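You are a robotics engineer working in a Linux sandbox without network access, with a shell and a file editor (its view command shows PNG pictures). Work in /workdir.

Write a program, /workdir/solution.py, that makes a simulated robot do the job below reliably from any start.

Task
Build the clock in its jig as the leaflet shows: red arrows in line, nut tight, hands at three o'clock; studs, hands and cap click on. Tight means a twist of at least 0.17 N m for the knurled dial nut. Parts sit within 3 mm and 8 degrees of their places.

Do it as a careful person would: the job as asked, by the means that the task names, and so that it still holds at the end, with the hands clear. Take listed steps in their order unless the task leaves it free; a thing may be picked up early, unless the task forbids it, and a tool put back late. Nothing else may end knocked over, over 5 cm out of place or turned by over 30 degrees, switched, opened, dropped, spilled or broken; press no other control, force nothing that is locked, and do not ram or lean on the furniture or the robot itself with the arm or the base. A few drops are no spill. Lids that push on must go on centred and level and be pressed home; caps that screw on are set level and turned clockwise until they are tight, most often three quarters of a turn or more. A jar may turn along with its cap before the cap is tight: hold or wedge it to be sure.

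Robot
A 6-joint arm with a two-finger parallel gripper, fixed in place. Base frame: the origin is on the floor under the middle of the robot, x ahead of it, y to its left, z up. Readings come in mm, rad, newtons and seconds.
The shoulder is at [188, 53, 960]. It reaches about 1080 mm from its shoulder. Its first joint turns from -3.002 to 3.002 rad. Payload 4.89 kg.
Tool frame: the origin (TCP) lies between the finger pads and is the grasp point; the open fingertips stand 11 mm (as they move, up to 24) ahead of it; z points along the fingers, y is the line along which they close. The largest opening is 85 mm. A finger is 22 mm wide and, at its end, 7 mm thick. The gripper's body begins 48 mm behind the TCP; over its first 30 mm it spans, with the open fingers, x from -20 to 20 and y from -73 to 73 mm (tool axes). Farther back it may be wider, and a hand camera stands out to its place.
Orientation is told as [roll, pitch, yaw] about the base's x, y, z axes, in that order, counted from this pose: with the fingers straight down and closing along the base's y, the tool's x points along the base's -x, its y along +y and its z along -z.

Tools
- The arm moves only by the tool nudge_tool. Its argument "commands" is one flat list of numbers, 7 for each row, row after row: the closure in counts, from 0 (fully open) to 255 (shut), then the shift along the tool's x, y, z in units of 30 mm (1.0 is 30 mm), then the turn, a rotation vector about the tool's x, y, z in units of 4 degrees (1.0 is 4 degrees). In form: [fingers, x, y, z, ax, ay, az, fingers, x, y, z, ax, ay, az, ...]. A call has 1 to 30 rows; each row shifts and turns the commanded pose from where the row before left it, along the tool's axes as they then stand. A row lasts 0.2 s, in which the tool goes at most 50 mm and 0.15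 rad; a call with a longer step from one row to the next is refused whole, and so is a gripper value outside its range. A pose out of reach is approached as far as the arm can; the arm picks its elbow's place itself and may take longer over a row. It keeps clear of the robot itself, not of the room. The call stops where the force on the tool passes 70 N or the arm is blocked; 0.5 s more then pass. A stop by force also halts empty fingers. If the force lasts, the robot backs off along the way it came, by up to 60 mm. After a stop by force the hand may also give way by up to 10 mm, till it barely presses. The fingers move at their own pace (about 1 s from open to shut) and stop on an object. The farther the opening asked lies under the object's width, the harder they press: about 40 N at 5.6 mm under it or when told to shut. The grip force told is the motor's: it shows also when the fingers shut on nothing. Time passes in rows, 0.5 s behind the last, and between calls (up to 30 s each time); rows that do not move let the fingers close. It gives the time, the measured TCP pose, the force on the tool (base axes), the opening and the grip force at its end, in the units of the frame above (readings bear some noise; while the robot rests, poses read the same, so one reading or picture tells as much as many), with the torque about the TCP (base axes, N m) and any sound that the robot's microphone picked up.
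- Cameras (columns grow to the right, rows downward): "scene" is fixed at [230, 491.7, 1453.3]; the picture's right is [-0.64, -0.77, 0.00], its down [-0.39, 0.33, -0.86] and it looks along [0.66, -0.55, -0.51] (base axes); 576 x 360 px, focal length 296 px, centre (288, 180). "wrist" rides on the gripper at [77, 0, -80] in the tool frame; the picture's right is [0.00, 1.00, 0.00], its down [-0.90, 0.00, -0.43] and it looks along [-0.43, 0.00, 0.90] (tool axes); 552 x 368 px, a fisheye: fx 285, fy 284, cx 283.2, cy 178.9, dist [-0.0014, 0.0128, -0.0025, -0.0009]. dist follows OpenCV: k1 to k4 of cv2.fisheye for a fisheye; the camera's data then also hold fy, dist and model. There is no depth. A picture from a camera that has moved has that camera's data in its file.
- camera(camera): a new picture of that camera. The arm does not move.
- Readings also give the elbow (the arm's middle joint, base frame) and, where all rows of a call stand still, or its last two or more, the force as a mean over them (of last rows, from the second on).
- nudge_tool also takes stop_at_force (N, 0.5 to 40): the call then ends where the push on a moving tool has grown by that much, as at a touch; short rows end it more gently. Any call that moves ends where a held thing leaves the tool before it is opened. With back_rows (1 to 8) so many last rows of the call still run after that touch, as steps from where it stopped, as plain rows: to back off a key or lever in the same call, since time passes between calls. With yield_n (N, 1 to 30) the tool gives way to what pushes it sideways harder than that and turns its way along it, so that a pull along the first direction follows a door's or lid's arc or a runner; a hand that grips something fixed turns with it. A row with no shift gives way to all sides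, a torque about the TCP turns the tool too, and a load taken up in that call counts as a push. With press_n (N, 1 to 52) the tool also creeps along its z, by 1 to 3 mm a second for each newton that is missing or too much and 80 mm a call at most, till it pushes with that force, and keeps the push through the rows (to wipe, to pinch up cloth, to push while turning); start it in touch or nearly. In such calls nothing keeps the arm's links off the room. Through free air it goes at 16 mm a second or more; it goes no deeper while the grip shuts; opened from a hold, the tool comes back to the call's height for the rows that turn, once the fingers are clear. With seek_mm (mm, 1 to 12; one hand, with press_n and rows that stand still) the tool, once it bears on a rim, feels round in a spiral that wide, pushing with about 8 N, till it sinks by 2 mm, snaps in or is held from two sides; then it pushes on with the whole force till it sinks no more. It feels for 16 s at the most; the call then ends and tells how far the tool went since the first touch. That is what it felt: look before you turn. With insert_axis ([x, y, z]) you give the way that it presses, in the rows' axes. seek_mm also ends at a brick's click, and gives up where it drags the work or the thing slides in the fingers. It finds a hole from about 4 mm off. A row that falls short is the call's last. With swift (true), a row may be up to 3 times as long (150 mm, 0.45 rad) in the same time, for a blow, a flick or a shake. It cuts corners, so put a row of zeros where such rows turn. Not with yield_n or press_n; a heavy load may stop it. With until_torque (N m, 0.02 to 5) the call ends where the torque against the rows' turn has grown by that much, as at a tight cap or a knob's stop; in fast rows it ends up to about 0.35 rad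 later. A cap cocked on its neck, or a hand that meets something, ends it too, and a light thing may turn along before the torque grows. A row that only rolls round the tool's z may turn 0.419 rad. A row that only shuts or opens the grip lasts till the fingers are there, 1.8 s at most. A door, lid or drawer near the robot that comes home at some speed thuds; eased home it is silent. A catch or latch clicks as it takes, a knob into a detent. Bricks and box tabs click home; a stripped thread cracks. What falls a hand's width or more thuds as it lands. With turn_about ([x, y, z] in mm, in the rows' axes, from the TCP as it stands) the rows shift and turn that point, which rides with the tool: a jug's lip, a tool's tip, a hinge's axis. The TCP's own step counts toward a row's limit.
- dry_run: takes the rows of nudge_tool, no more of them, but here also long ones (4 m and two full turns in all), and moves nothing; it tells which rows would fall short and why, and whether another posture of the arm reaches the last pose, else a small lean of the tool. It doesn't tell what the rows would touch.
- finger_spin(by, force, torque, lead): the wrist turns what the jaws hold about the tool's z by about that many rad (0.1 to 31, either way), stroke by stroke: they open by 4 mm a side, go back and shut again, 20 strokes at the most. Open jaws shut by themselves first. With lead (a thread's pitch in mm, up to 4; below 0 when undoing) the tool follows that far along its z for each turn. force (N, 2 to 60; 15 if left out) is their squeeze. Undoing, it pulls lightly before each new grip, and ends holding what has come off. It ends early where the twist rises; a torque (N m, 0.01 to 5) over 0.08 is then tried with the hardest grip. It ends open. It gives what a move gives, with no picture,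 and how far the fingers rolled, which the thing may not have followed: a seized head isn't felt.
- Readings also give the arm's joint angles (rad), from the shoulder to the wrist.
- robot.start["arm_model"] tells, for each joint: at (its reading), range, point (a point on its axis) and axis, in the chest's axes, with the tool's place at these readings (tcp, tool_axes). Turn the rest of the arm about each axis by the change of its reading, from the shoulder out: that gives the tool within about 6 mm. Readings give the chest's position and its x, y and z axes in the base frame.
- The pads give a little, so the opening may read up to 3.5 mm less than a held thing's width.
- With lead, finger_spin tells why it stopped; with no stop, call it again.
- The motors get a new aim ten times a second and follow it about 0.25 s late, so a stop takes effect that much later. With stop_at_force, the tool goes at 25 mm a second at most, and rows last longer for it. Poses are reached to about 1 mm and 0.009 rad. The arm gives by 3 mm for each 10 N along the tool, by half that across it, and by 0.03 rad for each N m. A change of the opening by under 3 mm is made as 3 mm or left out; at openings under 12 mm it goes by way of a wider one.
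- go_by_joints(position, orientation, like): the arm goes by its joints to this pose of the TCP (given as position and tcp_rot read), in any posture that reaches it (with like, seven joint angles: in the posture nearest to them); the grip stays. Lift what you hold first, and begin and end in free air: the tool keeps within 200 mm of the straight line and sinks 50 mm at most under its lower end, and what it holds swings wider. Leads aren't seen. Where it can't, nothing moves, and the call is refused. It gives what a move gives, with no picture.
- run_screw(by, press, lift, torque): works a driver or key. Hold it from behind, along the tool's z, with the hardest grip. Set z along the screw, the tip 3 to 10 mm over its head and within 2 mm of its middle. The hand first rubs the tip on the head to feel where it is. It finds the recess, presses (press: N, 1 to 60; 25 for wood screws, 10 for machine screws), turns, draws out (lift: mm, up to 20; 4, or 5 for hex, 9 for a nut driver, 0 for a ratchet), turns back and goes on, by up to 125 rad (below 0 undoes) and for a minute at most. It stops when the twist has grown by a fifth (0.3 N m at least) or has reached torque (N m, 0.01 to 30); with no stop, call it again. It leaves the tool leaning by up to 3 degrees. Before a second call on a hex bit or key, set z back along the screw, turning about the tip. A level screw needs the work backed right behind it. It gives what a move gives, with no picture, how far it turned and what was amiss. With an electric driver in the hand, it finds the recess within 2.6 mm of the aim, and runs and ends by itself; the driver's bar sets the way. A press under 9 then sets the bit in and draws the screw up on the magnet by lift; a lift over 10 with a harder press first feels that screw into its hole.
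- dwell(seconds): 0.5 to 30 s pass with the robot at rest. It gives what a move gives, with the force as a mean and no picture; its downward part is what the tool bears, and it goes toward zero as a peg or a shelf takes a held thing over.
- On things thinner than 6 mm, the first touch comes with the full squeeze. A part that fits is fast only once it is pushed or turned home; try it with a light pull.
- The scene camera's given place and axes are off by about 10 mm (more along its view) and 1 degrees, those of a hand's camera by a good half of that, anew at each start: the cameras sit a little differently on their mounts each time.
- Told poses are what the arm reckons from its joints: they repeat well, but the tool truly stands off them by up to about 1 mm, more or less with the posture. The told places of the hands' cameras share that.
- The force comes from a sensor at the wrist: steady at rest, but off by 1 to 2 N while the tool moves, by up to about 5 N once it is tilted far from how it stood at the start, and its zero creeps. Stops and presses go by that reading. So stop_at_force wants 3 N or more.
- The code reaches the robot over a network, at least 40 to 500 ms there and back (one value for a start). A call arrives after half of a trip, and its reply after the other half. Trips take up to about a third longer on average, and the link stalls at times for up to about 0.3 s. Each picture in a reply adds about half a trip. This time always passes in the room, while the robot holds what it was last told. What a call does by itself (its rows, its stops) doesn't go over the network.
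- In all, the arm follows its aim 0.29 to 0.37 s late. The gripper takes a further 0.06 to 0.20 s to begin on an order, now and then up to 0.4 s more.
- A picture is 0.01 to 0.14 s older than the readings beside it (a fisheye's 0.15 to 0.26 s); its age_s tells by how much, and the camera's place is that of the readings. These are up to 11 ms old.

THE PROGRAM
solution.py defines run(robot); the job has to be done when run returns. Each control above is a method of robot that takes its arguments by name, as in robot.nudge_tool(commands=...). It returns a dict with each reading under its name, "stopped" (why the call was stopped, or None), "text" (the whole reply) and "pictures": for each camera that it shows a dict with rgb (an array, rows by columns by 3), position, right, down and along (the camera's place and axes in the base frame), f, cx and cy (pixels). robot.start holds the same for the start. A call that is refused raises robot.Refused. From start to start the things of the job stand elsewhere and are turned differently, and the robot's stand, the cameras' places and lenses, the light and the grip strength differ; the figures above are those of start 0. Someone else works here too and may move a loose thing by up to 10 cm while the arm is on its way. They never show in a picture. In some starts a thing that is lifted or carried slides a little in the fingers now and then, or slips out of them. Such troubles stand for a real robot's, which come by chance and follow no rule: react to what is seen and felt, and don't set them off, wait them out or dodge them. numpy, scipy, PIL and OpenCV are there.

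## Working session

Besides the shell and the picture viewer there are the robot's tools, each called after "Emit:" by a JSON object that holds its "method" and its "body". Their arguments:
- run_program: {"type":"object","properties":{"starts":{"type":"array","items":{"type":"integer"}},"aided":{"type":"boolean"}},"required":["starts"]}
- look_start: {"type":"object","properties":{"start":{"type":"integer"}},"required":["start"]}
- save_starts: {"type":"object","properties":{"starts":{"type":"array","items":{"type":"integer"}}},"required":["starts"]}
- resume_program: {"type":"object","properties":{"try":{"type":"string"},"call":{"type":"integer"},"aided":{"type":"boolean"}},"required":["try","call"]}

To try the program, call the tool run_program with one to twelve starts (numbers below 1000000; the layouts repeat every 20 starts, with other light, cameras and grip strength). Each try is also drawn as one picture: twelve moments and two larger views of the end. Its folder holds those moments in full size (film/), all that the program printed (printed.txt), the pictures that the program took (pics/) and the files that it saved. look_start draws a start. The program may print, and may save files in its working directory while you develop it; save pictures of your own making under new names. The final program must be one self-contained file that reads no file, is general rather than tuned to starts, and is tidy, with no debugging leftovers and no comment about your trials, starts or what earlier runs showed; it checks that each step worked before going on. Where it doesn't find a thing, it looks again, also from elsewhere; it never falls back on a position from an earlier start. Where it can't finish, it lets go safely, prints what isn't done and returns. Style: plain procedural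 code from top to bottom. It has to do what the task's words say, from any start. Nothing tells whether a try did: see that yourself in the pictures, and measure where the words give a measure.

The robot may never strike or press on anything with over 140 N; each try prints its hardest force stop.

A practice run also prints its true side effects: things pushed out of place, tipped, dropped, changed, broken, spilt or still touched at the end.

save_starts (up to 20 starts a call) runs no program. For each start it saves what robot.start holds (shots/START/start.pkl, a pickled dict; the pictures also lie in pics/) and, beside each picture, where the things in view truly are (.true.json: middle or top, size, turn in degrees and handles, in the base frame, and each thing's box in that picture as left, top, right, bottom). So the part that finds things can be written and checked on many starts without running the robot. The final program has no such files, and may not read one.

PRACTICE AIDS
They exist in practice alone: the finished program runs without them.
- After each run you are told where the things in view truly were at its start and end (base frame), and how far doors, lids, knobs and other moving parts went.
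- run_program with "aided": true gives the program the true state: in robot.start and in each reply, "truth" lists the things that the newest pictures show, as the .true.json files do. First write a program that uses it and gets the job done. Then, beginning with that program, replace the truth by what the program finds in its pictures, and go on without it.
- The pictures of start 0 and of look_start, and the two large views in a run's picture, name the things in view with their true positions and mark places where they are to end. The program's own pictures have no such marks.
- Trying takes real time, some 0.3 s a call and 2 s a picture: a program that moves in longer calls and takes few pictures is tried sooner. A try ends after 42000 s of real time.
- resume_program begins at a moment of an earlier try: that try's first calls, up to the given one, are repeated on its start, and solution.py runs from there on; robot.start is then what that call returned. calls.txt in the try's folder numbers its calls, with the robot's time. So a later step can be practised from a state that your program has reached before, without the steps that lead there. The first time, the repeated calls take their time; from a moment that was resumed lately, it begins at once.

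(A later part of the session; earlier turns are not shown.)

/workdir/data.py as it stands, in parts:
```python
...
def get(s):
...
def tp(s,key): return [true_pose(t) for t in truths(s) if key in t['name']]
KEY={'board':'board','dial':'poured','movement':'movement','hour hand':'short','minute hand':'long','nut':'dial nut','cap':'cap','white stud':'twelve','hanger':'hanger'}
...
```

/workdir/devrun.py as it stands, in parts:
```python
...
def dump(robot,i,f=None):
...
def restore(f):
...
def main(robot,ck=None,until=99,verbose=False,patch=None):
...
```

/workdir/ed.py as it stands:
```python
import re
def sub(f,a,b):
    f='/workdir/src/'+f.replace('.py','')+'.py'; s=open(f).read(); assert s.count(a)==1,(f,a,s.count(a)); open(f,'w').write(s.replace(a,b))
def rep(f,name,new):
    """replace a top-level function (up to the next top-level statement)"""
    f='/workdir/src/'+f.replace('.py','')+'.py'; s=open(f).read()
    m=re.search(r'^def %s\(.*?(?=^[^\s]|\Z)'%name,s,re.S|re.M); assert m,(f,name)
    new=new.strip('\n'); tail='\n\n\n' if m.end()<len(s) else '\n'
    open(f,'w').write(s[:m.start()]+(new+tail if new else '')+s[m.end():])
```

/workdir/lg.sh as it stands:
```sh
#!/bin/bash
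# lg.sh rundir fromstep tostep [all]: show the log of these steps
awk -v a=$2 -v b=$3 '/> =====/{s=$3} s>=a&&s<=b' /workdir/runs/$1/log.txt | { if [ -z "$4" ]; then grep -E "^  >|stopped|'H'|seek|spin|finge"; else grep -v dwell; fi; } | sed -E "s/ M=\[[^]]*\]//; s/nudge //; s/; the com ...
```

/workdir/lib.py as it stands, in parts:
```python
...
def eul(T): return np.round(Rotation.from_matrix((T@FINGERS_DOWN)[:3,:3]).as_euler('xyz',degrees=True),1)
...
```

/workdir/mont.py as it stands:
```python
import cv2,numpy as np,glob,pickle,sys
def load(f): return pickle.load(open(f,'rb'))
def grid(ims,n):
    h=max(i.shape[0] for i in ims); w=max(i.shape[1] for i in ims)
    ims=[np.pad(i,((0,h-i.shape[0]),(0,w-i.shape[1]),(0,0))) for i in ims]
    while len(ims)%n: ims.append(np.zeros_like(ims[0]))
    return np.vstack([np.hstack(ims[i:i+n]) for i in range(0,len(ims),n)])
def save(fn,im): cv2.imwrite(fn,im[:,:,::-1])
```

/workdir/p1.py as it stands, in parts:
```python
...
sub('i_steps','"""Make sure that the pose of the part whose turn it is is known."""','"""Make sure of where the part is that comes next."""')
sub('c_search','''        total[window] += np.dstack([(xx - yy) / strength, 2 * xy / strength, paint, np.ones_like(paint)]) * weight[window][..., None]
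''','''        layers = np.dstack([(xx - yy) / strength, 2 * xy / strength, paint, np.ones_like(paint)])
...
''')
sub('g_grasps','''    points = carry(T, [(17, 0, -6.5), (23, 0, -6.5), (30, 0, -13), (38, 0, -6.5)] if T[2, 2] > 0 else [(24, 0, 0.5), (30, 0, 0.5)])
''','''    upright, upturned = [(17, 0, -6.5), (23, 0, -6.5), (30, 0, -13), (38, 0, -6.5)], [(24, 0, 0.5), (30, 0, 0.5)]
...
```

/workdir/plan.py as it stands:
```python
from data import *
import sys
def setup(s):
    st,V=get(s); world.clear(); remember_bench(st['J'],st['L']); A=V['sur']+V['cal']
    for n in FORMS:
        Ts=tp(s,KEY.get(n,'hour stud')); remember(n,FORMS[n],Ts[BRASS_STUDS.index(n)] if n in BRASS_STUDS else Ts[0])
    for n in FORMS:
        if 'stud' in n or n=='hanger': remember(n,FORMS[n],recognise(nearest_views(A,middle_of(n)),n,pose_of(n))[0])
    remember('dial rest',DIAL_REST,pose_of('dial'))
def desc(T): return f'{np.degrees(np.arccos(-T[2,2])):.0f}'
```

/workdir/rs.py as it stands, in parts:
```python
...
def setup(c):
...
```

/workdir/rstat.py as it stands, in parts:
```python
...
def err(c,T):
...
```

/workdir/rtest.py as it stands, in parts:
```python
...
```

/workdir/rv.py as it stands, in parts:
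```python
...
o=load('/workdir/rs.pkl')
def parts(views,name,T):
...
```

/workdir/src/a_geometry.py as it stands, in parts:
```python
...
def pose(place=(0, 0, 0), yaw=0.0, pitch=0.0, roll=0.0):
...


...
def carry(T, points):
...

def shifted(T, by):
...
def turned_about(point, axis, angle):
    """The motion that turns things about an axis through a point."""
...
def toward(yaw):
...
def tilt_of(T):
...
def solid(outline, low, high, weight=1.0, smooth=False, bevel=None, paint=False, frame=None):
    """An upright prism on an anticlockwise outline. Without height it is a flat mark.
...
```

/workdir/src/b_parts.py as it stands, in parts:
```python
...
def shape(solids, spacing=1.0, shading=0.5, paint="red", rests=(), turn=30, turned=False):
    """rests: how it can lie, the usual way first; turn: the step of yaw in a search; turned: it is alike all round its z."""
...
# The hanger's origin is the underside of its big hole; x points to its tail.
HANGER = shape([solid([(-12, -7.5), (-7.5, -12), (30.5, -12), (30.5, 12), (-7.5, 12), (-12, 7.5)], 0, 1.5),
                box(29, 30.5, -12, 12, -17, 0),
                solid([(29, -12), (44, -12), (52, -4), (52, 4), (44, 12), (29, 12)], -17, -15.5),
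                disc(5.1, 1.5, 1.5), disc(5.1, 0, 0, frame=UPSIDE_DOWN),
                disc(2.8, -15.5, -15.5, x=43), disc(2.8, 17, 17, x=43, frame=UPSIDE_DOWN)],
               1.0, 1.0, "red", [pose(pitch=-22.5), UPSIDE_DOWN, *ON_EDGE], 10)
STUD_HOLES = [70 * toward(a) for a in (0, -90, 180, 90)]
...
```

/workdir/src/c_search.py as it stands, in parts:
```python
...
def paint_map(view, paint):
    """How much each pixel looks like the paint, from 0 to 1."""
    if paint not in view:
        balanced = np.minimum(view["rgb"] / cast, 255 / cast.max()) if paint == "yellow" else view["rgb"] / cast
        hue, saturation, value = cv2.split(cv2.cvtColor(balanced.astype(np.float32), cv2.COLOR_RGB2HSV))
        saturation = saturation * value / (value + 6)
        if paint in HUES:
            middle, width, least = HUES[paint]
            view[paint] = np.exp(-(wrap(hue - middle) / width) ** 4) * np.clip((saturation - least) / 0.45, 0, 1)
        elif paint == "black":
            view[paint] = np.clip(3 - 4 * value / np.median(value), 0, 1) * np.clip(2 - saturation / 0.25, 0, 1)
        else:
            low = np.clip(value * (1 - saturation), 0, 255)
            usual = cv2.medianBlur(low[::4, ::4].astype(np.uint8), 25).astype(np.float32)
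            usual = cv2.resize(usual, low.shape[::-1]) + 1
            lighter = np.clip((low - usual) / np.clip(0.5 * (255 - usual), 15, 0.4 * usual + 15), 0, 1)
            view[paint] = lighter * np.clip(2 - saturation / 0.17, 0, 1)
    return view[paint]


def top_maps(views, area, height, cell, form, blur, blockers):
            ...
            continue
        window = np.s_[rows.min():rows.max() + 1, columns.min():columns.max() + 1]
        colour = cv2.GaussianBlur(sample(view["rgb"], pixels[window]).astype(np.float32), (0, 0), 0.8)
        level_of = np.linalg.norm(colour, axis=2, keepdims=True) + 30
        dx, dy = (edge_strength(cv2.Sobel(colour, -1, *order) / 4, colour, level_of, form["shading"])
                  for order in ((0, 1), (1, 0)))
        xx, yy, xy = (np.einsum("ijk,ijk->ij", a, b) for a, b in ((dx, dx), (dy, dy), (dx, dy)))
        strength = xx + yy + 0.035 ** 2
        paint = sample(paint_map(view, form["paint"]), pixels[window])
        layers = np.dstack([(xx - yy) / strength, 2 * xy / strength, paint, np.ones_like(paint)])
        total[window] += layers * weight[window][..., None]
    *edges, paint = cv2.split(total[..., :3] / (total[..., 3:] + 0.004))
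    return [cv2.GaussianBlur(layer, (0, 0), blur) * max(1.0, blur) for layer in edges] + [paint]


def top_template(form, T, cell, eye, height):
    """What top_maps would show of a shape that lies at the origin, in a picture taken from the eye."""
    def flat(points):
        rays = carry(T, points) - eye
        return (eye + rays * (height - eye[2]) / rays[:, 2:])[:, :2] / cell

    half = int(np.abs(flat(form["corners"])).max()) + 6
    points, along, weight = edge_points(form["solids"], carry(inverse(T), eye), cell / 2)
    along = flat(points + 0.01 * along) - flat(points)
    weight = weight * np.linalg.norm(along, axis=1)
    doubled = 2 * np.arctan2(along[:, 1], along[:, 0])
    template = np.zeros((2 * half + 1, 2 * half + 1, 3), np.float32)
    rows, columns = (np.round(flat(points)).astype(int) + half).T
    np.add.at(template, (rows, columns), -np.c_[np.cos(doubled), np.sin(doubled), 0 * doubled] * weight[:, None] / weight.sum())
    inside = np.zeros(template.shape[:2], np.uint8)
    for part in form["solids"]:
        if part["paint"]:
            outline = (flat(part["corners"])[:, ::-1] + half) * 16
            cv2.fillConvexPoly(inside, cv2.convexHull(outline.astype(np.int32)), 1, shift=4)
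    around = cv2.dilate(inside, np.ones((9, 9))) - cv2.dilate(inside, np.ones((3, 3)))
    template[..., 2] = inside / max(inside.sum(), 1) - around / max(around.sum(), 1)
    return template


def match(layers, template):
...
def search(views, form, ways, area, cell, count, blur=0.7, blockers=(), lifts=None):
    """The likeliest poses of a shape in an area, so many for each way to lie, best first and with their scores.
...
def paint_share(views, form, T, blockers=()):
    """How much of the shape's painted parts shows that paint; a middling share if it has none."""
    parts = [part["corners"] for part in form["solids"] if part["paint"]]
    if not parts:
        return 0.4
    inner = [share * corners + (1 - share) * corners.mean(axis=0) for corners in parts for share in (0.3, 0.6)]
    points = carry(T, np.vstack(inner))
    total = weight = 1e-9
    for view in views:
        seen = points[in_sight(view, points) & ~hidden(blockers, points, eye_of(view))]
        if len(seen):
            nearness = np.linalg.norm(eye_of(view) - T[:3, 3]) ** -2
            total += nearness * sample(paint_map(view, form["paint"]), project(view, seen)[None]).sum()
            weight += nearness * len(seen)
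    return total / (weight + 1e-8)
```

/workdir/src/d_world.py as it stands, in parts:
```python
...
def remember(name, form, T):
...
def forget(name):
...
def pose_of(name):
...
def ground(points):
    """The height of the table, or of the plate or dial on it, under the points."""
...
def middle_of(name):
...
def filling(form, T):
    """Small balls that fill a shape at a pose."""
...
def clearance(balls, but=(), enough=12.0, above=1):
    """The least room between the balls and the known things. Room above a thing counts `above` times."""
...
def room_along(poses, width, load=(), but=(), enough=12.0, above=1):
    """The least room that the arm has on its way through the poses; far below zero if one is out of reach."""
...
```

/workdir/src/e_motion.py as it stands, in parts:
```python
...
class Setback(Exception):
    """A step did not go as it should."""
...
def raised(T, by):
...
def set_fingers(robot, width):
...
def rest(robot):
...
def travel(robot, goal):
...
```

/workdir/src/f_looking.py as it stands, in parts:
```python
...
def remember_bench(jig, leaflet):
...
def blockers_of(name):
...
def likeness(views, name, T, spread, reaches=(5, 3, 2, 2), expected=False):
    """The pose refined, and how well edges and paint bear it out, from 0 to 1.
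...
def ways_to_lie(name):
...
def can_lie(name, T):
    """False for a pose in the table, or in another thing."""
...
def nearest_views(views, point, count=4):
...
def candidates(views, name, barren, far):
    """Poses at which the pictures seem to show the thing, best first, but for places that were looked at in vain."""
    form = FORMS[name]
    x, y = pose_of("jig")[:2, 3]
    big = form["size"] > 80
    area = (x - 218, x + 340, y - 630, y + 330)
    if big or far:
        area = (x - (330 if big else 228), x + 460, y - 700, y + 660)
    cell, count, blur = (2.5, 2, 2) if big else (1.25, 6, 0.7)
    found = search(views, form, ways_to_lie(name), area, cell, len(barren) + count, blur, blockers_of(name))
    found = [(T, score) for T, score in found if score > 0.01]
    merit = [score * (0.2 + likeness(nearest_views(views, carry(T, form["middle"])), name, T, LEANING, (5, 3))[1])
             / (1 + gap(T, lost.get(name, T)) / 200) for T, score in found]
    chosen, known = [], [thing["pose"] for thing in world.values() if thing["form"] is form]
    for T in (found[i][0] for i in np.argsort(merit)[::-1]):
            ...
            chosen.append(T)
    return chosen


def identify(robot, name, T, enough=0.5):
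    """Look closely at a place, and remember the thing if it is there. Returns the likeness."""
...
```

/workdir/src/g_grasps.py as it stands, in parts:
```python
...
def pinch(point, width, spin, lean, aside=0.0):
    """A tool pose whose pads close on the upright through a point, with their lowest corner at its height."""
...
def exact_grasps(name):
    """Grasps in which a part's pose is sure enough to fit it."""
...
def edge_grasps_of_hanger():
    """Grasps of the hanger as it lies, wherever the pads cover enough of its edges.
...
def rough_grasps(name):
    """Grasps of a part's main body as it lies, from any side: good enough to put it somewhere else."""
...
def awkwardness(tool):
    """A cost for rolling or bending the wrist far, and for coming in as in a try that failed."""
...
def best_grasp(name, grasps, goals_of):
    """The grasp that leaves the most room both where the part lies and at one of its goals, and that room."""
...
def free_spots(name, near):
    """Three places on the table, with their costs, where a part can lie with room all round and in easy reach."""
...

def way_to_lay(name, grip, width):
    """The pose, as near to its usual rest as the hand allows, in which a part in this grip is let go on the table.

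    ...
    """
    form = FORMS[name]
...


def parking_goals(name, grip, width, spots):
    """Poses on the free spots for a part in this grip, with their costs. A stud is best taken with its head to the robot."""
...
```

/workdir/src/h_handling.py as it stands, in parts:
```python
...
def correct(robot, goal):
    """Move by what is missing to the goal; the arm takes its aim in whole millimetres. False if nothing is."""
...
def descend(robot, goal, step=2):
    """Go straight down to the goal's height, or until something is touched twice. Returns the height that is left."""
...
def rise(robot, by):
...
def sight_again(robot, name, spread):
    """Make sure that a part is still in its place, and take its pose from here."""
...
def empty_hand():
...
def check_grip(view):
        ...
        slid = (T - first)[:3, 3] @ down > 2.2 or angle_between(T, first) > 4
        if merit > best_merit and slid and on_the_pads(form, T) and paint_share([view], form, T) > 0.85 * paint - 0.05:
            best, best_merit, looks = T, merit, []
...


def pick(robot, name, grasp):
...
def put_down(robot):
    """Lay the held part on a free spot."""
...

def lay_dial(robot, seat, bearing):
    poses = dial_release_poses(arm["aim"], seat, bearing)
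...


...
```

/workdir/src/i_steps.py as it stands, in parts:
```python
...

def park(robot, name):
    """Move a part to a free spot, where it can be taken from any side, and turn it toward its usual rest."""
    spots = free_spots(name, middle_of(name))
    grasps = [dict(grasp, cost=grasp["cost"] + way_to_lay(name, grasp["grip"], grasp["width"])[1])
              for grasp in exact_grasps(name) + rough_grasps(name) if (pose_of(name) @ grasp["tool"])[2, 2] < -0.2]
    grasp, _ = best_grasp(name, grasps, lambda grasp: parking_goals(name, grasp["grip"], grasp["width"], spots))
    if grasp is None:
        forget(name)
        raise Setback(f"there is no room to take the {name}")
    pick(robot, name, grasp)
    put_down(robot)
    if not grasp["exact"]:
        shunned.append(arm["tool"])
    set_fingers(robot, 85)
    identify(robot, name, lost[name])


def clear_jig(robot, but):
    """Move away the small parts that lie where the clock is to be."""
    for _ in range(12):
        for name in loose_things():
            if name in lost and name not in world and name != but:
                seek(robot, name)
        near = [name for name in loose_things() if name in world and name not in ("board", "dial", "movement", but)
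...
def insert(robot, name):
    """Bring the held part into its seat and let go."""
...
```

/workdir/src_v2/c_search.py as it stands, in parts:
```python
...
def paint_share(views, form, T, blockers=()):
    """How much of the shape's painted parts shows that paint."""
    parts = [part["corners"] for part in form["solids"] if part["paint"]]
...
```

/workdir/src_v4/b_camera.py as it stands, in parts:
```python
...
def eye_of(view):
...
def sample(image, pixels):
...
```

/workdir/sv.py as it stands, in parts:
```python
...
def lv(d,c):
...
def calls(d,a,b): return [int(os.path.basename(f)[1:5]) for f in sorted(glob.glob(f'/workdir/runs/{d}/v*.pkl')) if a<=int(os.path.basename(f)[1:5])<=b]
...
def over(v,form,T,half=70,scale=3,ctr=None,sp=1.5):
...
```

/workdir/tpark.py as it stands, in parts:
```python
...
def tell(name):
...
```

View /workdir/t.png

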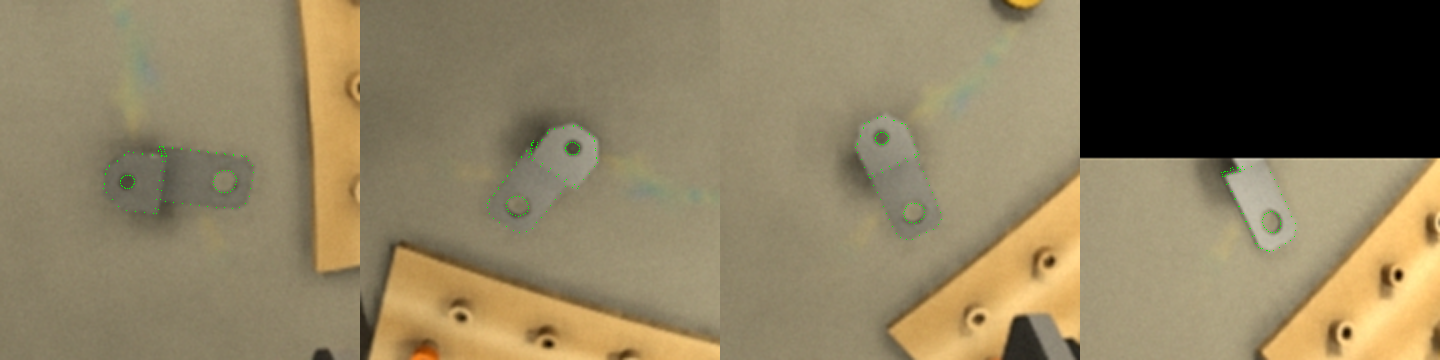

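```bash
cd /workdir && cat rs.py && cat > tseek.py <<'E'
"""rank of the true place among the candidates after a drop (first seek views, and tour views if there are any)"""
import os; os.environ['OMP_NUM_THREADS']=os.environ['OPENBLAS_NUM_THREADS']='1'
from sv import *
import re,multiprocessing as mp
cv2.setNumThreads(1)
def cases():
    out=[]
    for f in sorted(glob.glob('runs/03[2-9]*/ckR*.pkl')+glob.glob('runs/0[4-9]*/ckR*.pkl')):
        d=f.split('/')[1]; n=int(f.split('ckR')[1][:-4]); st=load(f); name=st['arm']['held']
        if not name or st['arm']['reply']['grip_width']>st['arm']['width']/2 or name=='dial': continue
        L=open(f'runs/{d}/log.txt').read().split('RECOVER %d\n'%n)[1].split('RECOVER')[0]; c=n
        for l in L.split('\n'):
            m=re.match(r'#(\d+) ',l)
            if m: c=int(m[1])
            m=re.match(r'\s*> recognise (.*) q=(\S+) \[(.*?)\] \[(.*?)\]',l)
            if m and m[1][:10]==name[:10] and float(m[2])>.47:
                e=np.array(m[4].split(),float); out.append((f,d,n,c,name,pose(np.array(m[3].split(),float),e[2],e[1],e[0]))); break
            if 'best_grasp' in l: break
    return out
def sets(case):
    f,d,n,c,name,T=case; restore(f); empty_hand(); handled.add(name); cs=calls(d,n,c); V=[lv(d,k) for k in cs]
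    groups=[[]]
    for v in V:
        if eye_of(v)[2]>740+205: groups[-1].append(v)
        elif groups[-1]: groups.append([])
    return [g for g in groups if g][:2]
def one(case):
    f,d,n,c,name,T=case; out=f'{d[:3]}/{d[-3:]} {n} {name:12s} tilt {tilt_of(T):3.0f} moved {np.linalg.norm((T-load(f)["arm"]["tool"])[:2,3]):3.0f}'
    P=carry(T,FORMS[name]['middle'])
    for g in sets(case):
        if not nearest_views(g,P): out+=f' | {len(g)}v unseen'; continue
        t0=time.time(); cs=candidates(g,name,[],True)
        rk=[k for k,G in enumerate(cs) if np.linalg.norm((carry(G,FORMS[name]['middle'])-P)[:2])<25][:1]
        out+=f' | {len(g)}v rank {rk[0] if rk else "none"} {time.time()-t0:.0f}s'
    return out
if __name__=='__main__':
    C=[c for c in cases() if sys.argv[1] in c[4]]
    with mp.Pool(2) as p:
        for r in p.imap(one,C): print(r,flush=True)
E
time python3 tseek.py ""
```

```text
"""dataset of close views for recognise: (run, calls, name, checkpoint, point, truth near)"""
from sv import *
import re
KEY={'movement':'movement','hanger':'hanger','nut':'nut','cap':'cap','hour hand':'hour hand','minute hand':'minute hand','white stud':'twelve','dial':'poured','board':'board'}
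def build():
    out=[]
    for f in sorted(glob.glob('/workdir/runs/02[5-9]*/log.txt')+glob.glob('/workdir/runs/0[3-9]*/log.txt')):
        d=f.split('/')[-2]; vc=calls(d,0,9999); last=0; prev=0
        cks=sorted((load(c)['n'],c) for c in glob.glob(f'/workdir/runs/{d}/ck*.pkl'))
        for l in open(f):
            if l.startswith('#'): last=int(l.split()[0][1:])
            m=re.match(r'  > recognise (.*?) q=([\d.]+) \[(.*?)\] \[(.*?)\]',l)
            if not m: continue
            cs=[c for c in vc if prev<c<=last+1][-3:]; prev=last+1
            if not cs: continue
            name=m[1]; vs=[load(glob.glob(f'/workdir/runs/{d}/v{c:04d}*')[0]) for c in cs]
            A=np.zeros((3,3)); b=np.zeros(3)
            for v in vs:
                e=carry(v['tool'],(77,0,-80)); u=v['tool'][:3,:3]@unit(np.array([-.36,0,.93])); M=np.eye(3)-np.outer(u,u); A+=M; b+=M@e
            P=np.linalg.lstsq(A,b,rcond=None)[0]
            before=[c for n,c in cks if n<=cs[0]]; after=[c for n,c in cks if n>cs[0]]
            ck=before[-1] if before and not before[-1].endswith('ck00.pkl') else (after[0] if after else None)
            tr=[t for v in vs for t in (v['truth'] or []) if KEY.get(name,'hour stud') in t['name'] and (name!='nut' or 'hand' not in t['name'])]
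            tr=sorted(tr,key=lambda t:np.linalg.norm(t['centre']-P))[:1]
            mid=carry(pose([float(x) for x in m[3].split()],*[float(x) for x in m[4].split()][::-1]),FORMS[name]['middle'])
            out.append(dict(all=[t for v in vs for t in (v['truth'] or []) if KEY.get(name,'hour stud') in t['name'] and (name!='nut' or 'hand' not in t['name'])],d=d,cs=cs,name=name,q=float(m[2]),old=pose([float(x) for x in m[3].split()],*[float(x) for x in m[4].split()][::-1]),P=P,ck=ck,survey=not before or before[-1].endswith('ck00.pkl'),aided=any(v['truth'] for v in vs),truth=tr[0] if tr else None))
    pickle.dump(out,open('/workdir/rs.pkl','wb')); return out
def setup(c):
    restore(c['ck']); name=c['name']; world.pop(name,None)
    if name in built: built.remove(name)
    for k in [k for k,w in world.items() if w['form'] is FORMS[name] and k not in built and (c['survey'] or np.linalg.norm((middle_of(k)-c['P'])[:2])<60)]: world.pop(k)
    if c['survey']: handled.clear()
    elif name not in('board',): handled.add(name)
    return [lv(c['d'],k) for k in c['cs']]
if __name__=='__main__':
    import collections
    o=build(); print(len(o)); C=collections.Counter()
    for c in o:
        near=c['truth'] is not None and np.linalg.norm((c['truth']['centre']-c['P'])[:2])<45
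        C[c['name'][:10],'survey' if c['survey'] else 'later','aided' if c['aided'] else '-','near' if near else 'no', 'ok' if c['q']>.45 else 'low']+=1
    for k in sorted(C): print(*k,C[k],end=' | ')
032/209 312 nut          tilt  90 moved  10 | 2v rank 0 1s
032/209 373 nut          tilt   0 moved  99 | 2v rank 0 1s
032/209 555 brass stud B tilt  90 moved 321 | 2v rank 2 2s | 8v rank 1 3s
032/209 712 brass stud C tilt  90 moved 145 | 2v rank 0 2s
032/209 827 minute hand  tilt 176 moved  22 | 2v rank 0 13s
032/210 315 nut          tilt   0 moved   1 | 2v rank 0 1s
032/210 572 brass stud C tilt  90 moved 172 | 2v rank 0 2s
032/210 656 hour hand    tilt 177 moved   9 | 2v rank 0 15s
032/211 314 movement     tilt   0 moved   2 | 2v rank 0 20s
032/211 345 movement     tilt   0 moved  28 | 2v rank 0 20s
032/211 646 brass stud A tilt  90 moved 185 | 2v rank 1 2s
032/211 737 brass stud B tilt  90 moved 200 | 2v rank 1 2s
032/212 1083 minute hand  tilt  92 moved  20 | 2v rank 0 14s
032/212 245 white stud   tilt 180 moved  87 | 2v rank 0 2s
032/212 299 movement     tilt   0 moved   2 | 2v rank 0 20s
032/212 363 hanger       tilt 180 moved  32 | 2v rank none 9s | 9v rank none 11s
032/212 648 nut          tilt   0 moved  32 | 2v rank 0 1s
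032/214 1018 cap          tilt   0 moved 227 | 2v rank 0 1s
032/214 333 movement     tilt   0 moved  36 | 2v rank 0 20s
032/214 547 white stud   tilt 180 moved 134 | 2v unseen | 10v rank 0 3s
032/214 861 brass stud C tilt  90 moved 201 | 2v rank 0 2s
032/216 255 movement     tilt  11 moved  25 | 2v rank 0 20s
032/216 630 brass stud C tilt  90 moved 249 | 2v unseen | 10v rank 0 3s
032/216 832 cap          tilt   0 moved   0 | 2v rank 0 1s
034/230 183 movement     tilt   0 moved   3 | 2v rank 0 21s
034/230 246 hanger       tilt 180 moved  88 | 2v rank 0 9s
034/230 504 brass stud A tilt  90 moved  72 | 2v rank 0 2s
034/231 210 movement     tilt   0 moved 166 | 2v rank 0 21s
034/233 226 movement     tilt   0 moved   7 | 2v rank 0 21s
034/234 252 movement     tilt   0 moved   5 | 2v rank 0 23s
034/234 471 white stud   tilt  90 moved 143 | 2v rank 0 2s
034/235 1036 cap          tilt   0 moved  42 | 2v rank 0 1s
034/235 944 minute hand  tilt 174 moved  29 | 2v rank 0 16s
034/237 207 movement     tilt   0 moved   5 | 2v rank 0 24s
034/237 268 hanger       tilt  90 moved  75 | 2v rank 10 11s | 9v rank none 12s
034/238 1048 cap          tilt   0 moved   1 | 2v rank 0 1s
034/238 977 minute hand  tilt   6 moved   7 | 2v rank 0 18s
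034/239 318 nut          tilt   0 moved   1 | 2v rank 0 1s
035/250 627 hour hand    tilt  91 moved 109 | 2v rank 0 19s
035/251 208 movement     tilt  11 moved  15 | 2v rank 0 22s
035/251 274 hanger       tilt 180 moved  62 | 2v rank 1 9s
035/253 392 nut          tilt   0 moved   2 | 2v rank 0 1s
035/253 718 cap          tilt   0 moved  77 | 2v rank 0 1s
035/254 228 hanger       tilt 180 moved  89 | 2v rank 0 9s
035/254 489 white stud   tilt  90 moved 128 | 2v rank 0 2s
035/254 667 brass stud C tilt  90 moved  38 | 2v rank 0 2s
035/254 702 brass stud C tilt  90 moved  19 | 2v rank 0 2s
035/254 781 hour hand    tilt   9 moved 101 | 2v rank 0 16s
035/257 800 brass stud C tilt  90 moved  26 | 2v rank 0 2s
035/257 952 cap          tilt 180 moved  30 | 2v rank 0 1s
035/259 265 hanger       tilt 180 moved  45 | 2v rank 5 9s | 10v rank none 11s
035/259 513 hanger       tilt  23 moved  41 | 2v rank 0 9s
035/259 652 nut          tilt   0 moved   1 | 2v rank 0 1s
real	4m7.334s
user	8m7.961s
sys	0m2.031s
```

```bash
cd /workdir && python3 - <<'E'
from ed import *
sub('b_parts','''HANGER = shape([solid([(-12, -7.5), (-7.5, -12), (30.5, -12), (30.5, 12), (-7.5, 12), (-12, 7.5)], 0, 1.5),
                box(29, 30.5, -12, 12, -17, 0),
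                solid([(29, -12), (44, -12), (52, -4), (52, 4), (44, 12), (29, 12)], -17, -15.5),''','''HANGER = shape([solid([(-12, -7.5), (-7.5, -12), (30.5, -12), (30.5, 12), (-7.5, 12), (-12, 7.5)], 0, 1.5, paint=True),
                box(29, 30.5, -12, 12, -17, 0, paint=True),
                solid([(29, -12), (44, -12), (52, -4), (52, 4), (44, 12), (29, 12)], -17, -15.5, paint=True),''')
sub('b_parts','''1.0, 1.0, "red", [pose(pitch=-22.5)''','''1.0, 1.0, "steel", [pose(pitch=-22.5)''')
sub('c_search','''        elif paint == "black":''','''        elif paint == "steel":
            view[paint] = np.clip((0.36 - saturation) / 0.14, 0, 1)
        elif paint == "black":''')
E
python3 rs.py >/dev/null; cat > t1.py <<'E'
from rstat import *
rows=[]
for i,c in enumerate(o):
    if c['name']!='hanger': continue
    good=err(c,c['old'])<3 if c['aided'] else c['q']>.5
    vs=setup(c); rows.append((good,*parts(vs,'hanger',c['old']),i))
a=np.array(rows)
for g in (1,0):
    b=a[a[:,0]==g]; print(g,len(b),'paint',np.percentile(b[:,3],(0,5,10,25,50,75,100)).round(2),'edges',np.percentile(b[:,1],(0,10,50,90,100)).round(2), b[np.argsort(b[:,3])[:4],4])
E
python3 t1.py; python3 tseek.py hanger
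```

```text
1 64 paint [0.49 0.87 0.89 1.   1.   1.   1.  ] edges [0.56 0.62 0.67 0.72 0.75] [211. 169.  56. 701.]
0 72 paint [0.   0.03 0.06 0.12 0.24 0.5  1.  ] edges [0.15 0.21 0.27 0.4  0.82] [ 496.  485. 1066.  131.]
032/212 363 hanger       tilt 180 moved  32 | 2v rank none 10s | 9v rank none 11s
034/230 246 hanger       tilt 180 moved  88 | 2v rank none 10s
034/237 268 hanger       tilt  90 moved  75 | 2v rank none 9s | 9v rank none 10s
035/251 274 hanger       tilt 180 moved  62 | 2v rank none 9s
035/254 228 hanger       tilt 180 moved  89 | 2v rank none 9s
035/259 265 hanger       tilt 180 moved  45 | 2v rank none 9s | 10v rank none 10s
035/259 513 hanger       tilt  23 moved  41 | 2v rank none 9s
```

```bash
cd /workdir && python3 - <<'E'
from ed import *
sub('c_search','''        paint = sample(paint_map(view, form["paint"]), pixels[window])
''','''        # The table is as grey as steel, so for steel only the lack of its colour tells.
        paint = sample(paint_map(view, form["paint"]), pixels[window]) - (form["paint"] == "steel")
''')
sub('c_search','''    template[..., 2] = inside / max(inside.sum(), 1) - around / max(around.sum(), 1)
''','''    template[..., 2] = inside / max(inside.sum(), 1) - around / max(around.sum(), 1) * (form["paint"] != "steel")
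''')
E
python3 tseek.py hanger
```

```text
032/212 363 hanger       tilt 180 moved  32 | 2v rank 9 9s | 9v rank 0 11s
034/230 246 hanger       tilt 180 moved  88 | 2v rank 0 9s
034/237 268 hanger       tilt  90 moved  75 | 2v rank 1 9s | 9v rank 3 11s
035/251 274 hanger       tilt 180 moved  62 | 2v rank 0 9s
035/254 228 hanger       tilt 180 moved  89 | 2v rank 0 9s
035/259 265 hanger       tilt 180 moved  45 | 2v rank 0 9s | 10v rank 0 11s
035/259 513 hanger       tilt  23 moved  41 | 2v rank 0 9s
```

```bash
cd /workdir && cat > t1.py <<'E'
from tseek import *
def det(case):
    f,d,n,c,name,T=case; P=carry(T,FORMS[name]['middle']); out=[]
    for g in sets(case):
        if not nearest_views(g,P): continue
        x,y=pose_of('jig')[:2,3]; form=FORMS[name]
        F=search(g,form,ways_to_lie(name),(x - 228, x + 460, y - 700, y + 660),1.25,6,.7,blockers_of(name))
        out.append((name,d,n,np.array([(s,likeness(nearest_views(g,carry(G,form['middle'])),name,G,LEANING,(5,3))[1],gap(G,lost[name]),np.linalg.norm((carry(G,form['middle'])-P)[:2]),tilt_of(G),*G[:2,3]) for G,s in F if s>.01])))
    return out
with mp.Pool(2) as p: R=sum(p.map(det,cases(),1),[])
pickle.dump(R,open('t1.pkl','wb'))
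E
python3 t1.py; cat > t2.py <<'E'
from mont import *
R=load('t1.pkl')
for a,b,c,e in [(1,.2,1,200),(.5,.2,1,200),(1,.1,2,200),(.5,.1,2,200),(.3,.1,2,200),(.5,.1,2,400),(1,.1,2,400),(.5,.05,1,400)]:
    rk=[]
    for name,d,n,A in R:
        m=A[:,0]**a*(b+A[:,1])**c/(1+A[:,2]/e); o=np.argsort(-m); k=np.nonzero(A[o,3]<25)[0]; rk.append(k[0] if len(k) else 99)
    print(a,b,c,e,[(R[i][0][:5],int(r)) for i,r in enumerate(rk) if r])
for name,d,n,A in R:
    if name=='hanger' and n in(363,268):
        m=A[:,0]*(.2+A[:,1])/(1+A[:,2]/200); o=np.argsort(-m); print(d,n); print(np.vstack([A[o][:4],A[A[:,3]<25][:2]]).round(2))
E
python3 t2.py
```

```text
1 0.2 1 200 [('brass', 9), ('brass', 4), ('brass', 2), ('brass', 1), ('brass', 2), ('hange', 11), ('brass', 1), ('brass', 2), ('hange', 1), ('hange', 3), ('brass', 1)]
0.5 0.2 1 200 [('brass', 10), ('brass', 5), ('brass', 2), ('brass', 1), ('brass', 1), ('hange', 6), ('brass', 1), ('brass', 2), ('hange', 1), ('brass', 1)]
1 0.1 2 200 [('brass', 8), ('brass', 1), ('brass', 1), ('hange', 7), ('brass', 1), ('hange', 1), ('hange', 3), ('brass', 1)]
0.5 0.1 2 200 [('brass', 8), ('brass', 1), ('brass', 1), ('hange', 6), ('brass', 1), ('hange', 1), ('hange', 2), ('brass', 2)]
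0.3 0.1 2 200 [('brass', 8), ('brass', 1), ('hange', 4), ('brass', 1), ('hange', 1), ('hange', 2), ('brass', 2)]
0.5 0.1 2 400 [('brass', 8), ('hange', 7), ('brass', 1), ('hange', 1), ('hange', 3), ('brass', 3)]
1 0.1 2 400 [('brass', 8), ('hange', 8), ('brass', 1), ('hange', 1), ('hange', 6), ('brass', 3)]
0.5 0.05 1 400 [('brass', 8), ('brass', 2), ('brass', 1), ('hange', 7), ('brass', 1), ('hange', 1), ('hange', 3), ('brass', 1)]
032_start212 363
[[ 4.7000e-01  3.8000e-01  1.4930e+02  1.1607e+02  9.0000e+01  6.8401e+02
  -2.0437e+02]
 [ 4.9000e-01  4.1000e-01  2.2415e+02  2.0613e+02  9.0000e+01  6.9642e+02
  -8.0660e+01]
 [ 5.4000e-01  3.0000e-01  1.9937e+02  1.5998e+02  9.0000e+01  6.3301e+02
  -7.5370e+01]
 [ 5.2000e-01  3.0000e-01  2.0393e+02  1.6979e+02  9.0000e+01  6.4821e+02
  -7.6460e+01]
 [ 2.4000e-01  3.2000e-01  1.1080e+02  3.2200e+00  2.2500e+01  6.0316e+02
  -2.3170e+02]
 [ 2.4000e-01  1.8000e-01  1.1648e+02  1.9030e+01  1.8000e+02  6.0735e+02
  -2.1808e+02]]
032_start212 363
[[ 2.9000e-01  5.7000e-01  1.1400e+02  1.6800e+00  1.8000e+02  6.0430e+02
  -2.3496e+02]
 [ 2.6000e-01  3.4000e-01  1.1120e+02  3.0900e+00  2.2500e+01  6.0441e+02
  -2.3170e+02]
 [ 5.7000e-01  2.5000e-01  3.7536e+02  3.5192e+02  9.0000e+01  9.1151e+02
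  -3.5437e+02]
 [ 4.9000e-01  2.9000e-01  3.6594e+02  3.4269e+02  9.0000e+01  9.2135e+02
  -2.3458e+02]
 [ 2.9000e-01  5.7000e-01  1.1400e+02  1.6800e+00  1.8000e+02  6.0430e+02
  -2.3496e+02]
 [ 2.6000e-01  3.4000e-01  1.1120e+02  3.0900e+00  2.2500e+01  6.0441e+02
  -2.3170e+02]]
034_start237 268
[[ 5.4000e-01  4.4000e-01  2.1486e+02  2.8580e+02  9.0000e+01  5.7173e+02
  -2.1688e+02]
 [ 4.8000e-01  3.4000e-01  1.2825e+02  3.9100e+00  9.0000e+01  6.3473e+02
  -4.9938e+02]
 [ 4.8000e-01  3.6000e-01  2.6163e+02  2.6861e+02  9.0000e+01  8.7703e+02
  -4.5109e+02]
 [ 5.4000e-01  2.6000e-01  2.4091e+02  2.5073e+02  9.0000e+01  8.5907e+02
  -4.0542e+02]
 [ 4.8000e-01  3.4000e-01  1.2825e+02  3.9100e+00  9.0000e+01  6.3473e+02
  -4.9938e+02]
 [ 3.1000e-01  3.1000e-01  1.3093e+02  3.4400e+00  2.2500e+01  6.3556e+02
  -4.9578e+02]]
034_start237 268
[[ 5.1000e-01  4.5000e-01  3.3922e+02  3.1163e+02  9.0000e+01  9.6073e+02
  -4.3913e+02]
 [ 4.9000e-01  3.6000e-01  3.2464e+02  3.9175e+02  9.0000e+01  8.4157e+02
  -1.7167e+02]
 [ 5.3000e-01  2.9000e-01  3.2377e+02  2.9534e+02  9.0000e+01  9.4448e+02
  -4.4038e+02]
 [ 2.9000e-01  2.9000e-01  1.3336e+02  2.4300e+00  2.2500e+01  6.3195e+02
  -4.9925e+02]
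 [ 2.9000e-01  2.9000e-01  1.3336e+02  2.4300e+00  2.2500e+01  6.3195e+02
  -4.9925e+02]]
```

```bash
cd /workdir && python3 - <<'E'
from ed import *
sub('f_looking','''    merit = [score * (0.2 + likeness(nearest_views(views, carry(T, form["middle"])), name, T, LEANING, (5, 3))[1])
             / (1 + gap(T, lost.get(name, T)) / 200) for T, score in found]
''','''    merit = [(0.1 + likeness(nearest_views(views, carry(T, form["middle"])), name, T, LEANING, (5, 3))[1]) ** 2
             * np.sqrt(score) / (1 + gap(T, lost.get(name, T)) / 200) for T, score in found]
''')
E
time python3 tcand.py | tr -d ' ' | sed 's/boardialmovehourminunut/../; s/bras\[0,1,2\]//' | tr '\n' ' '
```

```text
60..capwhithang 61..capwhithang 62..capwhit[2]hang 63..capwhithang 64..capwhithang 65..capwhithang 66..capwhithang 67..capwhithang[4] 68..capbras[0,1,3]whithang 69..capwhithang 70..capbras[0,1,3]whithang 71..capwhithang 72..capwhithang 73..capwhithang[2] 74..capwhithang 75..capwhithang 76..capwhithang 77..capwhithang 78..capwhithang 79..capwhithang 
real	3m56.952s
user	7m41.642s
sys	0m3.417s
```

```bash
cd /workdir && time timeout 570 python3 rtest.py "[i for i,c in enumerate(o) if c['name']=='hanger' and c['q']>.36]"
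```

```text
211 start123 hanger old q 0.67 e 0.6 | new q 0.29 e 73.1 tilt 180 [ 725. -182.  749.] 48s
time [ 4.5  48.79 52.  ]
real	8m5.377s
user	15m58.459s
sys	0m0.388s
```

```bash
cd /workdir && cat > t1.py <<'E'
from rstat import *
ims=[]
for i in (211,169):
    c=o[i]; vs=setup(c); print(c['P'].round(),pp(c['old']),cast,c['ck'],list(world))
    for v in vs:
        ims.append(over(v,HANGER,c['old'],60,2,sp=4))
    for v in vs:
        w=dict(v,rgb=(np.dstack([paint_map(v,'steel')]*3)*255).astype(np.uint8)); ims.append(over(w,HANGER,c['old'],60,2,sp=4))
    print(likeness(vs,'hanger',c['old'],LYING)[1],can_lie('hanger',c['old']))
save('t.png',grid(ims,6))
E
python3 t1.py
```

```text
[ 746. -196.  760.] [ 702.45 -249.24  759.41] [ 90.9  -0.7 -30.1] [1.06 1.03 0.92] /workdir/runs/028_start123/ck02.pkl ['jig', 'room', 'leaflet', 'board', 'dial', 'dial rest', 'hour hand', 'minute hand', 'nut', 'cap', 'brass stud A', 'brass stud B', 'white stud', 'brass stud C', 'movement']
0.6717127646741411 True
[ 840. -387.  752.] [ 836.58 -365.93  752.  ] [ -0.5 -24.8 -83.7] [1.08 1.03 0.88] /workdir/runs/027_start126/ck01.pkl ['jig', 'room', 'leaflet', 'board', 'dial', 'dial rest', 'movement', 'hour hand', 'minute hand', 'nut', 'cap', 'brass stud A', 'brass stud B', 'brass stud C', 'white stud']
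0.693008447538451 True
```

View /workdir/t.png

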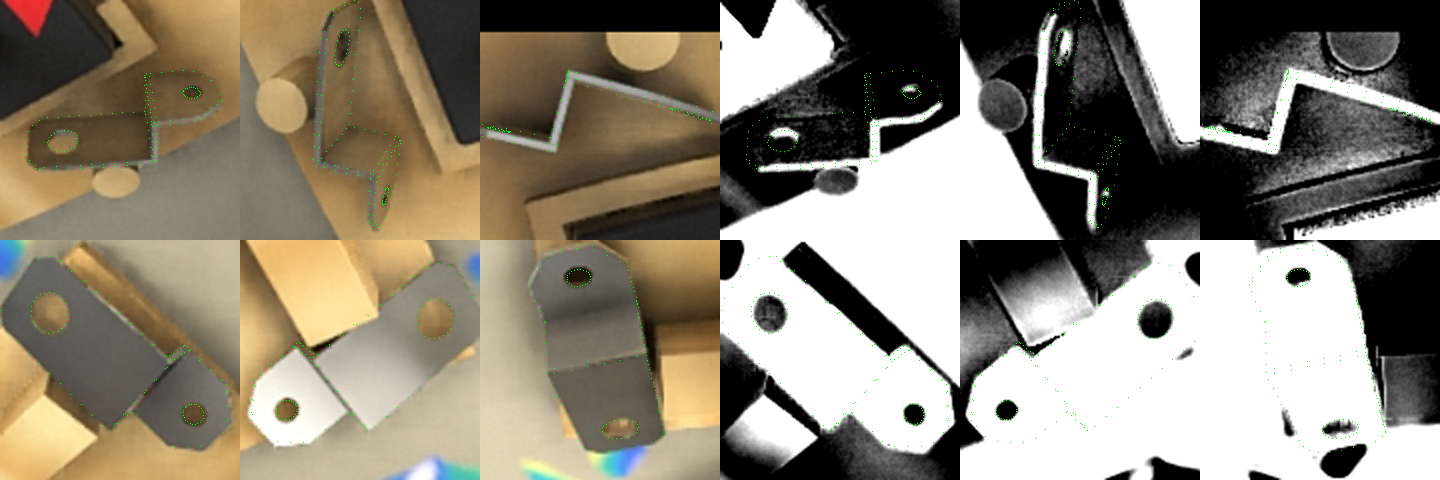

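```bash
cd /workdir && python3 - <<'E'
from ed import *
sub('c_search','''    template[..., 2] = inside / max(inside.sum(), 1) - around / max(around.sum(), 1) * (form["paint"] != "steel")
''','''    inside, around = inside / max(inside.sum(), 1), around / max(around.sum(), 1)
    template[..., 2] = inside * max(0.15, abs(T[2, 2])) / 2 if form["paint"] == "steel" else inside - around
''')
sub('c_search','''    parts = [part["corners"] for part in form["solids"] if part["paint"]]
    if not parts:
        return 0.4
    inner = [share * corners + (1 - share) * corners.mean(axis=0) for corners in parts for share in (0.3, 0.6)]
''','''    inner = []
    for part in (part for part in form["solids"] if part["paint"]):
        corners = part["corners"]
        if form["paint"] == "steel":
            # Its sides mirror what is around it, so only the topmost face counts.
            face = np.argmax(part["normals"] @ T[2, :3])
            corners = corners[corners @ part["normals"][face] > part["offsets"][face] - 0.1]
        inner += [share * corners + (1 - share) * corners.mean(axis=0) for share in (0.3, 0.6)]
''')
sub('c_search','''shows that paint; a middling share if it has none."""''','''shows that paint."""''')
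sub('h_handling','''and paint_share([view], form, T) > 0.85 * paint - 0.05:''','''and paint_share([view], form, T) >= 0.85 * paint - 0.05:''')
E
cat > t1.py <<'E'
from plan import *
for s in (67,73):
    st,V=get(s); world.clear(); remember_bench(st['J'],st['L']); A=V['sur']+V['cal']+V['over']
    for n in FORMS:
        Ts=tp(s,KEY.get(n,'hour stud'))
        if n=='hanger':
            cs=candidates(A,n,[],False); f=FORMS[n]; print(s,Ts[0][:3,3].round(),[(round(np.linalg.norm((carry(c,f['middle'])-carry(Ts[0],f['middle']))[:2])),round(likeness(nearest_views(A,carry(c,f['middle'])),n,c,LEANING,(5,3))[1],2)) for c in cs])
        remember(n,FORMS[n],Ts[BRASS_STUDS.index(n)] if n in BRASS_STUDS else Ts[0])
E
python3 t1.py; python3 tseek.py hanger; python3 rtest.py "[211,658,665,467]"
```

```text
67 [ 702. -147.  765.] [(414, np.float64(0.45)), (418, np.float64(0.42)), (214, np.float64(0.41)), (393, np.float64(0.36)), (3, np.float64(0.27)), (388, np.float64(0.2))]
73 [ 957. -611.  745.] [(490, np.float64(0.47)), (111, np.float64(0.37)), (11, np.float64(0.26)), (35, np.float64(0.17)), (393, np.float64(0.16)), (414, np.float64(0.06))]
032/212 363 hanger       tilt 180 moved  32 | 2v rank 7 10s | 9v rank 0 12s
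034/230 246 hanger       tilt 180 moved  88 | 2v rank 0 10s
034/237 268 hanger       tilt  90 moved  75 | 2v rank 3 10s | 9v rank 4 11s
035/251 274 hanger       tilt 180 moved  62 | 2v rank 0 10s
035/254 228 hanger       tilt 180 moved  89 | 2v rank 0 10s
035/259 265 hanger       tilt 180 moved  45 | 2v rank 0 10s | 10v rank 0 12s
035/259 513 hanger       tilt  23 moved  41 | 2v rank 0 10s
658 start231 hanger old q 0.24 e 62.4 | new q 0.66 e 1.4 tilt 47 [ 675. -243.  757.] 50s
665 start231 hanger old q 0.26 e 64.2 | new q 0.49 e 1.4 tilt 51 [ 674. -241.  755.] 51s
467 start213 hanger old q 0.23 e 10.3 | new q 0.58 e 1.8 tilt 22 [ 959. -610.  745.] 6s
time [27.79 50.31 50.61]
```

```bash
cd /workdir
(python3 rtest.py "[i for i,c in enumerate(o) if c['name']=='hanger' and c['q']<=.36][::2]" > rtest.out 2>&1 &) ; ./lg.sh 032_start214 1 14 | grep "best_grasp\|recognise\|=====" | tail -12 | cut -c1-140; cat runs/032_start214/printed.txt | tail -5 | cut -c1-200
```

```text
 > recognise cap q=0.63 [628.22 -109.73 785.31] [-180. 0. 0.]
 > best_grasp cap room -1000.0 
 > best_grasp cap room -1000.0 
 > recognise cap q=0.66 [628.69 -109.56 777.07] [3.1 -3.5 -0.1]
 > best_grasp cap room -1000.0 
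 > best_grasp cap room -1000.0 
 > recognise cap q=0.70 [628.3 -109.65 777.19] [2.6 -0.3 -0.]
 > best_grasp cap room -1000.0 
 > best_grasp cap room -1000.0 
 > recognise cap q=0.73 [628.23 -109.67 777.06] [2.8 -0.8 -0.]
 > best_grasp cap room -1000.0 
 > best_grasp cap room -1000.0 
  File "/workdir/src/i_steps.py", line 315, in attempt
    raise Setback(f"the {name} keeps failing")
lib.Setback: the cap keeps failing

calls 1276 wall 1864
```

```bash
cd /workdir && python3 - <<'E'
from ed import *
sub('g_grasps','''def way_to_lay(name, grip, width):''','''def ways_out(name):
    """The shifts by which a part can be dragged, first those that end in the open and in easy reach."""
    start, options = middle_of(name), []
    balls = filling(FORMS[name], raised(pose_of(name), 2.5)) * [1, 1, 1, 0]
    wanted = min(0.0, clearance(balls, [name])) - 0.3
    for yaw, length in product(range(0, 360, 15), (25, 45)):
        shift = length * toward(yaw)
        if all(clearance(balls + [*shift * share, 0], [name]) > wanted for share in np.linspace(0.1, 1, 10)):
            end = start + shift
            room = clearance(np.array([[*end, 0], [*end + 15 * UP, 0]]), [name], 40 + FORMS[name]["size"], above=30)
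            distance = np.linalg.norm((end - SHOULDER)[:2])
            options.append((abs(ground(end) - ground(start)) + max(0, abs(distance - 600) - 150) - room, shift))
    return [shift for _, shift in sorted(options, key=lambda option: option[0])]


def best_drag(name):
    """A pose of the shut fingertips on top of a part, and the shift by which they can drag it. None if there is none."""
    form = FORMS[name]
    corners = carry(pose_of(name), form["corners"] if name == "hanger" else form["solids"][0]["corners"])
    top = corners[corners[:, 2] > corners[:, 2].max() - 1.5]
    middle = np.array([*top.mean(axis=0)[:2], top[:, 2].max()])
    points = [middle, *(middle + 0.7 * (top[::len(top) // 7 + 1] - middle) * [1, 1, 0])]
    tools = [pinch(point, 0, spin, lean, -11 * (1 + lean / 45) * bool(lean))
             for point, lean, spin in product(points, (0, -20, -35, -50), range(0, 360, 20))]
    tools = [tool for tool in tools if room_along([raised(tool, z) for z in (1, 8, 20, 45)], 0, above=3) > 1.5]
    for shift, tool in product(ways_out(name), sorted(tools, key=lambda tool: awkwardness(tool) // 1)):
        if room_along([shifted(tool, shift * share) for share in np.linspace(0, 1, 8)], 0, but=[name], above=3) > 1.5:
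            return tool, shift
    return None


def way_to_lay(name, grip, width):''')
sub('h_handling','''def lay_dial(robot, seat, bearing):''','''def drag(robot, name, tool, shift):
    """Press lightly on a part with the shut fingertips and draw it along."""
    set_fingers(robot, 0)
    travel(robot, raised(tool, 35))
    sight_again(robot, name, [1.5, 1.5, 0.3, 0.3, 0.3, 2])
    correct(robot, raised(tool, 35))
    handled.add(name)
    shunned.append(tool)
    forget(name)
    descend(robot, raised(tool, -2))
    go(robot, raised(arm["aim"], -1.5))
    go(robot, shifted(arm["aim"], shift), step=3, stop_at_force=12)
    lost[name] = shifted(lost[name], (arm["tool"] - tool)[:3, 3] * [1, 1, 0])
    rise(robot, 40)


def lay_dial(robot, seat, bearing):''')
rep('i_steps','park','''
def park(robot, name):
    """Move a part to a free spot, where it can be taken from any side, and turn it toward its usual rest.

    A part that can't be grasped where it lies is only dragged some way toward the open.
    """
    spots = free_spots(name, middle_of(name))
    grasps = [dict(grasp, cost=grasp["cost"] + way_to_lay(name, grasp["grip"], grasp["width"])[1])
              for grasp in exact_grasps(name) + rough_grasps(name) if (pose_of(name) @ grasp["tool"])[2, 2] < -0.2]
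    grasp, _ = best_grasp(name, grasps, lambda grasp: parking_goals(name, grasp["grip"], grasp["width"], spots))
    if grasp:
        pick(robot, name, grasp)
        put_down(robot)
        if not grasp["exact"]:
            shunned.append(arm["tool"])
    elif way_out := best_drag(name):
        drag(robot, name, *way_out)
    else:
        forget(name)
        raise Setback(f"there is no room to take the {name}")
    set_fingers(robot, 85)
    identify(robot, name, lost[name])
''')
E
python3 --version; cat > t1.py <<'E'
from tpark import *
def dr(name):
    t0=time.time(); r=best_drag(name); print('drag',name,*((eul(r[0]),r[0][:3,3].round(),r[1].round()) if r else ('none',)),'%.0fs'%(time.time()-t0))
restore('runs/032_start214/ck13.pkl'); print(pose_of('dial')[:3,3]); remember('cap',CAP,pose((628.3,-109.65,774.2))); tell('cap'); dr('cap')
remember('cap',CAP,pose((628.3+12,-109.65-14,774.2))); tell('cap')
restore('runs/034_start233/ck02.pkl'); T=pose_of('hanger'); remember('hanger',HANGER,turned_about(carry(T,HANGER['middle']),UP,60)@T); tell('hanger'); dr('hanger')
for n in ('nut','cap','white stud','minute hand'): dr(n)
restore('runs/034_start233/ck01.pkl'); dr('movement')
E
python3 t1.py; cat rtest.out
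```

```text
Python 3.13.15
[ 610.9  -100.3   767.47]
cap [ 628.3  -109.65  774.2 ] [0. 0. 0.] n 1992 t 1 6 room -1000.0
drag cap [ -0. -20. -80.] [ 627. -115.  811.] [ 32. -32.   0.] 2s
cap [ 640.3  -123.65  774.2 ] [0. 0. 0.] n 1992 t 1 2 room 4.0 cost 1.6 open 23 tool [ -0.  -0. -75.] tcp in part [ 2. -6. 28.]
hanger [ 948.85 -592.88  745.21] [  -0.   -22.7 -126.4] n 3646 t 1 1 room -1000.0
drag hanger none 0s
drag nut [ 0. -0.  0.] [ 561. -454.  774.] [25.  0.  0.] 1s
drag cap [ 0. -0.  0.] [ 548. -562.  775.] [ 0. 25.  0.] 1s
drag white stud [ 0. -0.  0.] [ 791. -429.  779.] [ 0. 45.  0.] 1s
drag minute hand [ 0. -0.  0.] [ 732. -569.  788.] [-43.  12.   0.] 1s
drag movement [ 0. -0.  0.] [ 665. -335.  782.] [-25.   0.   0.] 1s
```

```bash
cd /workdir && python3 - <<'E'
from ed import *
sub('g_grasps','product(points, (0, -20, -35, -50), range(0, 360, 20))]','product(points, (0, -20, -40, -50), range(0, 360, 15))]')
E
cat > solution.py <<'E'
import sys; sys.path.insert(0,'/workdir')
import devrun
from devrun import *
def patch(robot):
    for n in ('nut','cap','white stud','brass stud A','movement'):
        w=best_drag(n); a=pose_of(n)[:3,3]; drag(robot,n,*w); set_fingers(robot,85); q=identify(robot,n,lost[n])
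        print(n,w[1].round(),'->',(pose_of(n)[:3,3]-a).round() if n in world else None,round(q,2))
def run(robot):
    devrun.main(robot,ck='/workdir/runs/034_start233/ck01.pkl',until=1,patch=patch)
E
python3 -c "
from mont import *
print(load('runs/034_start233/ck01.pkl')['n'])"; cat rtest.out
```

```text
171
```

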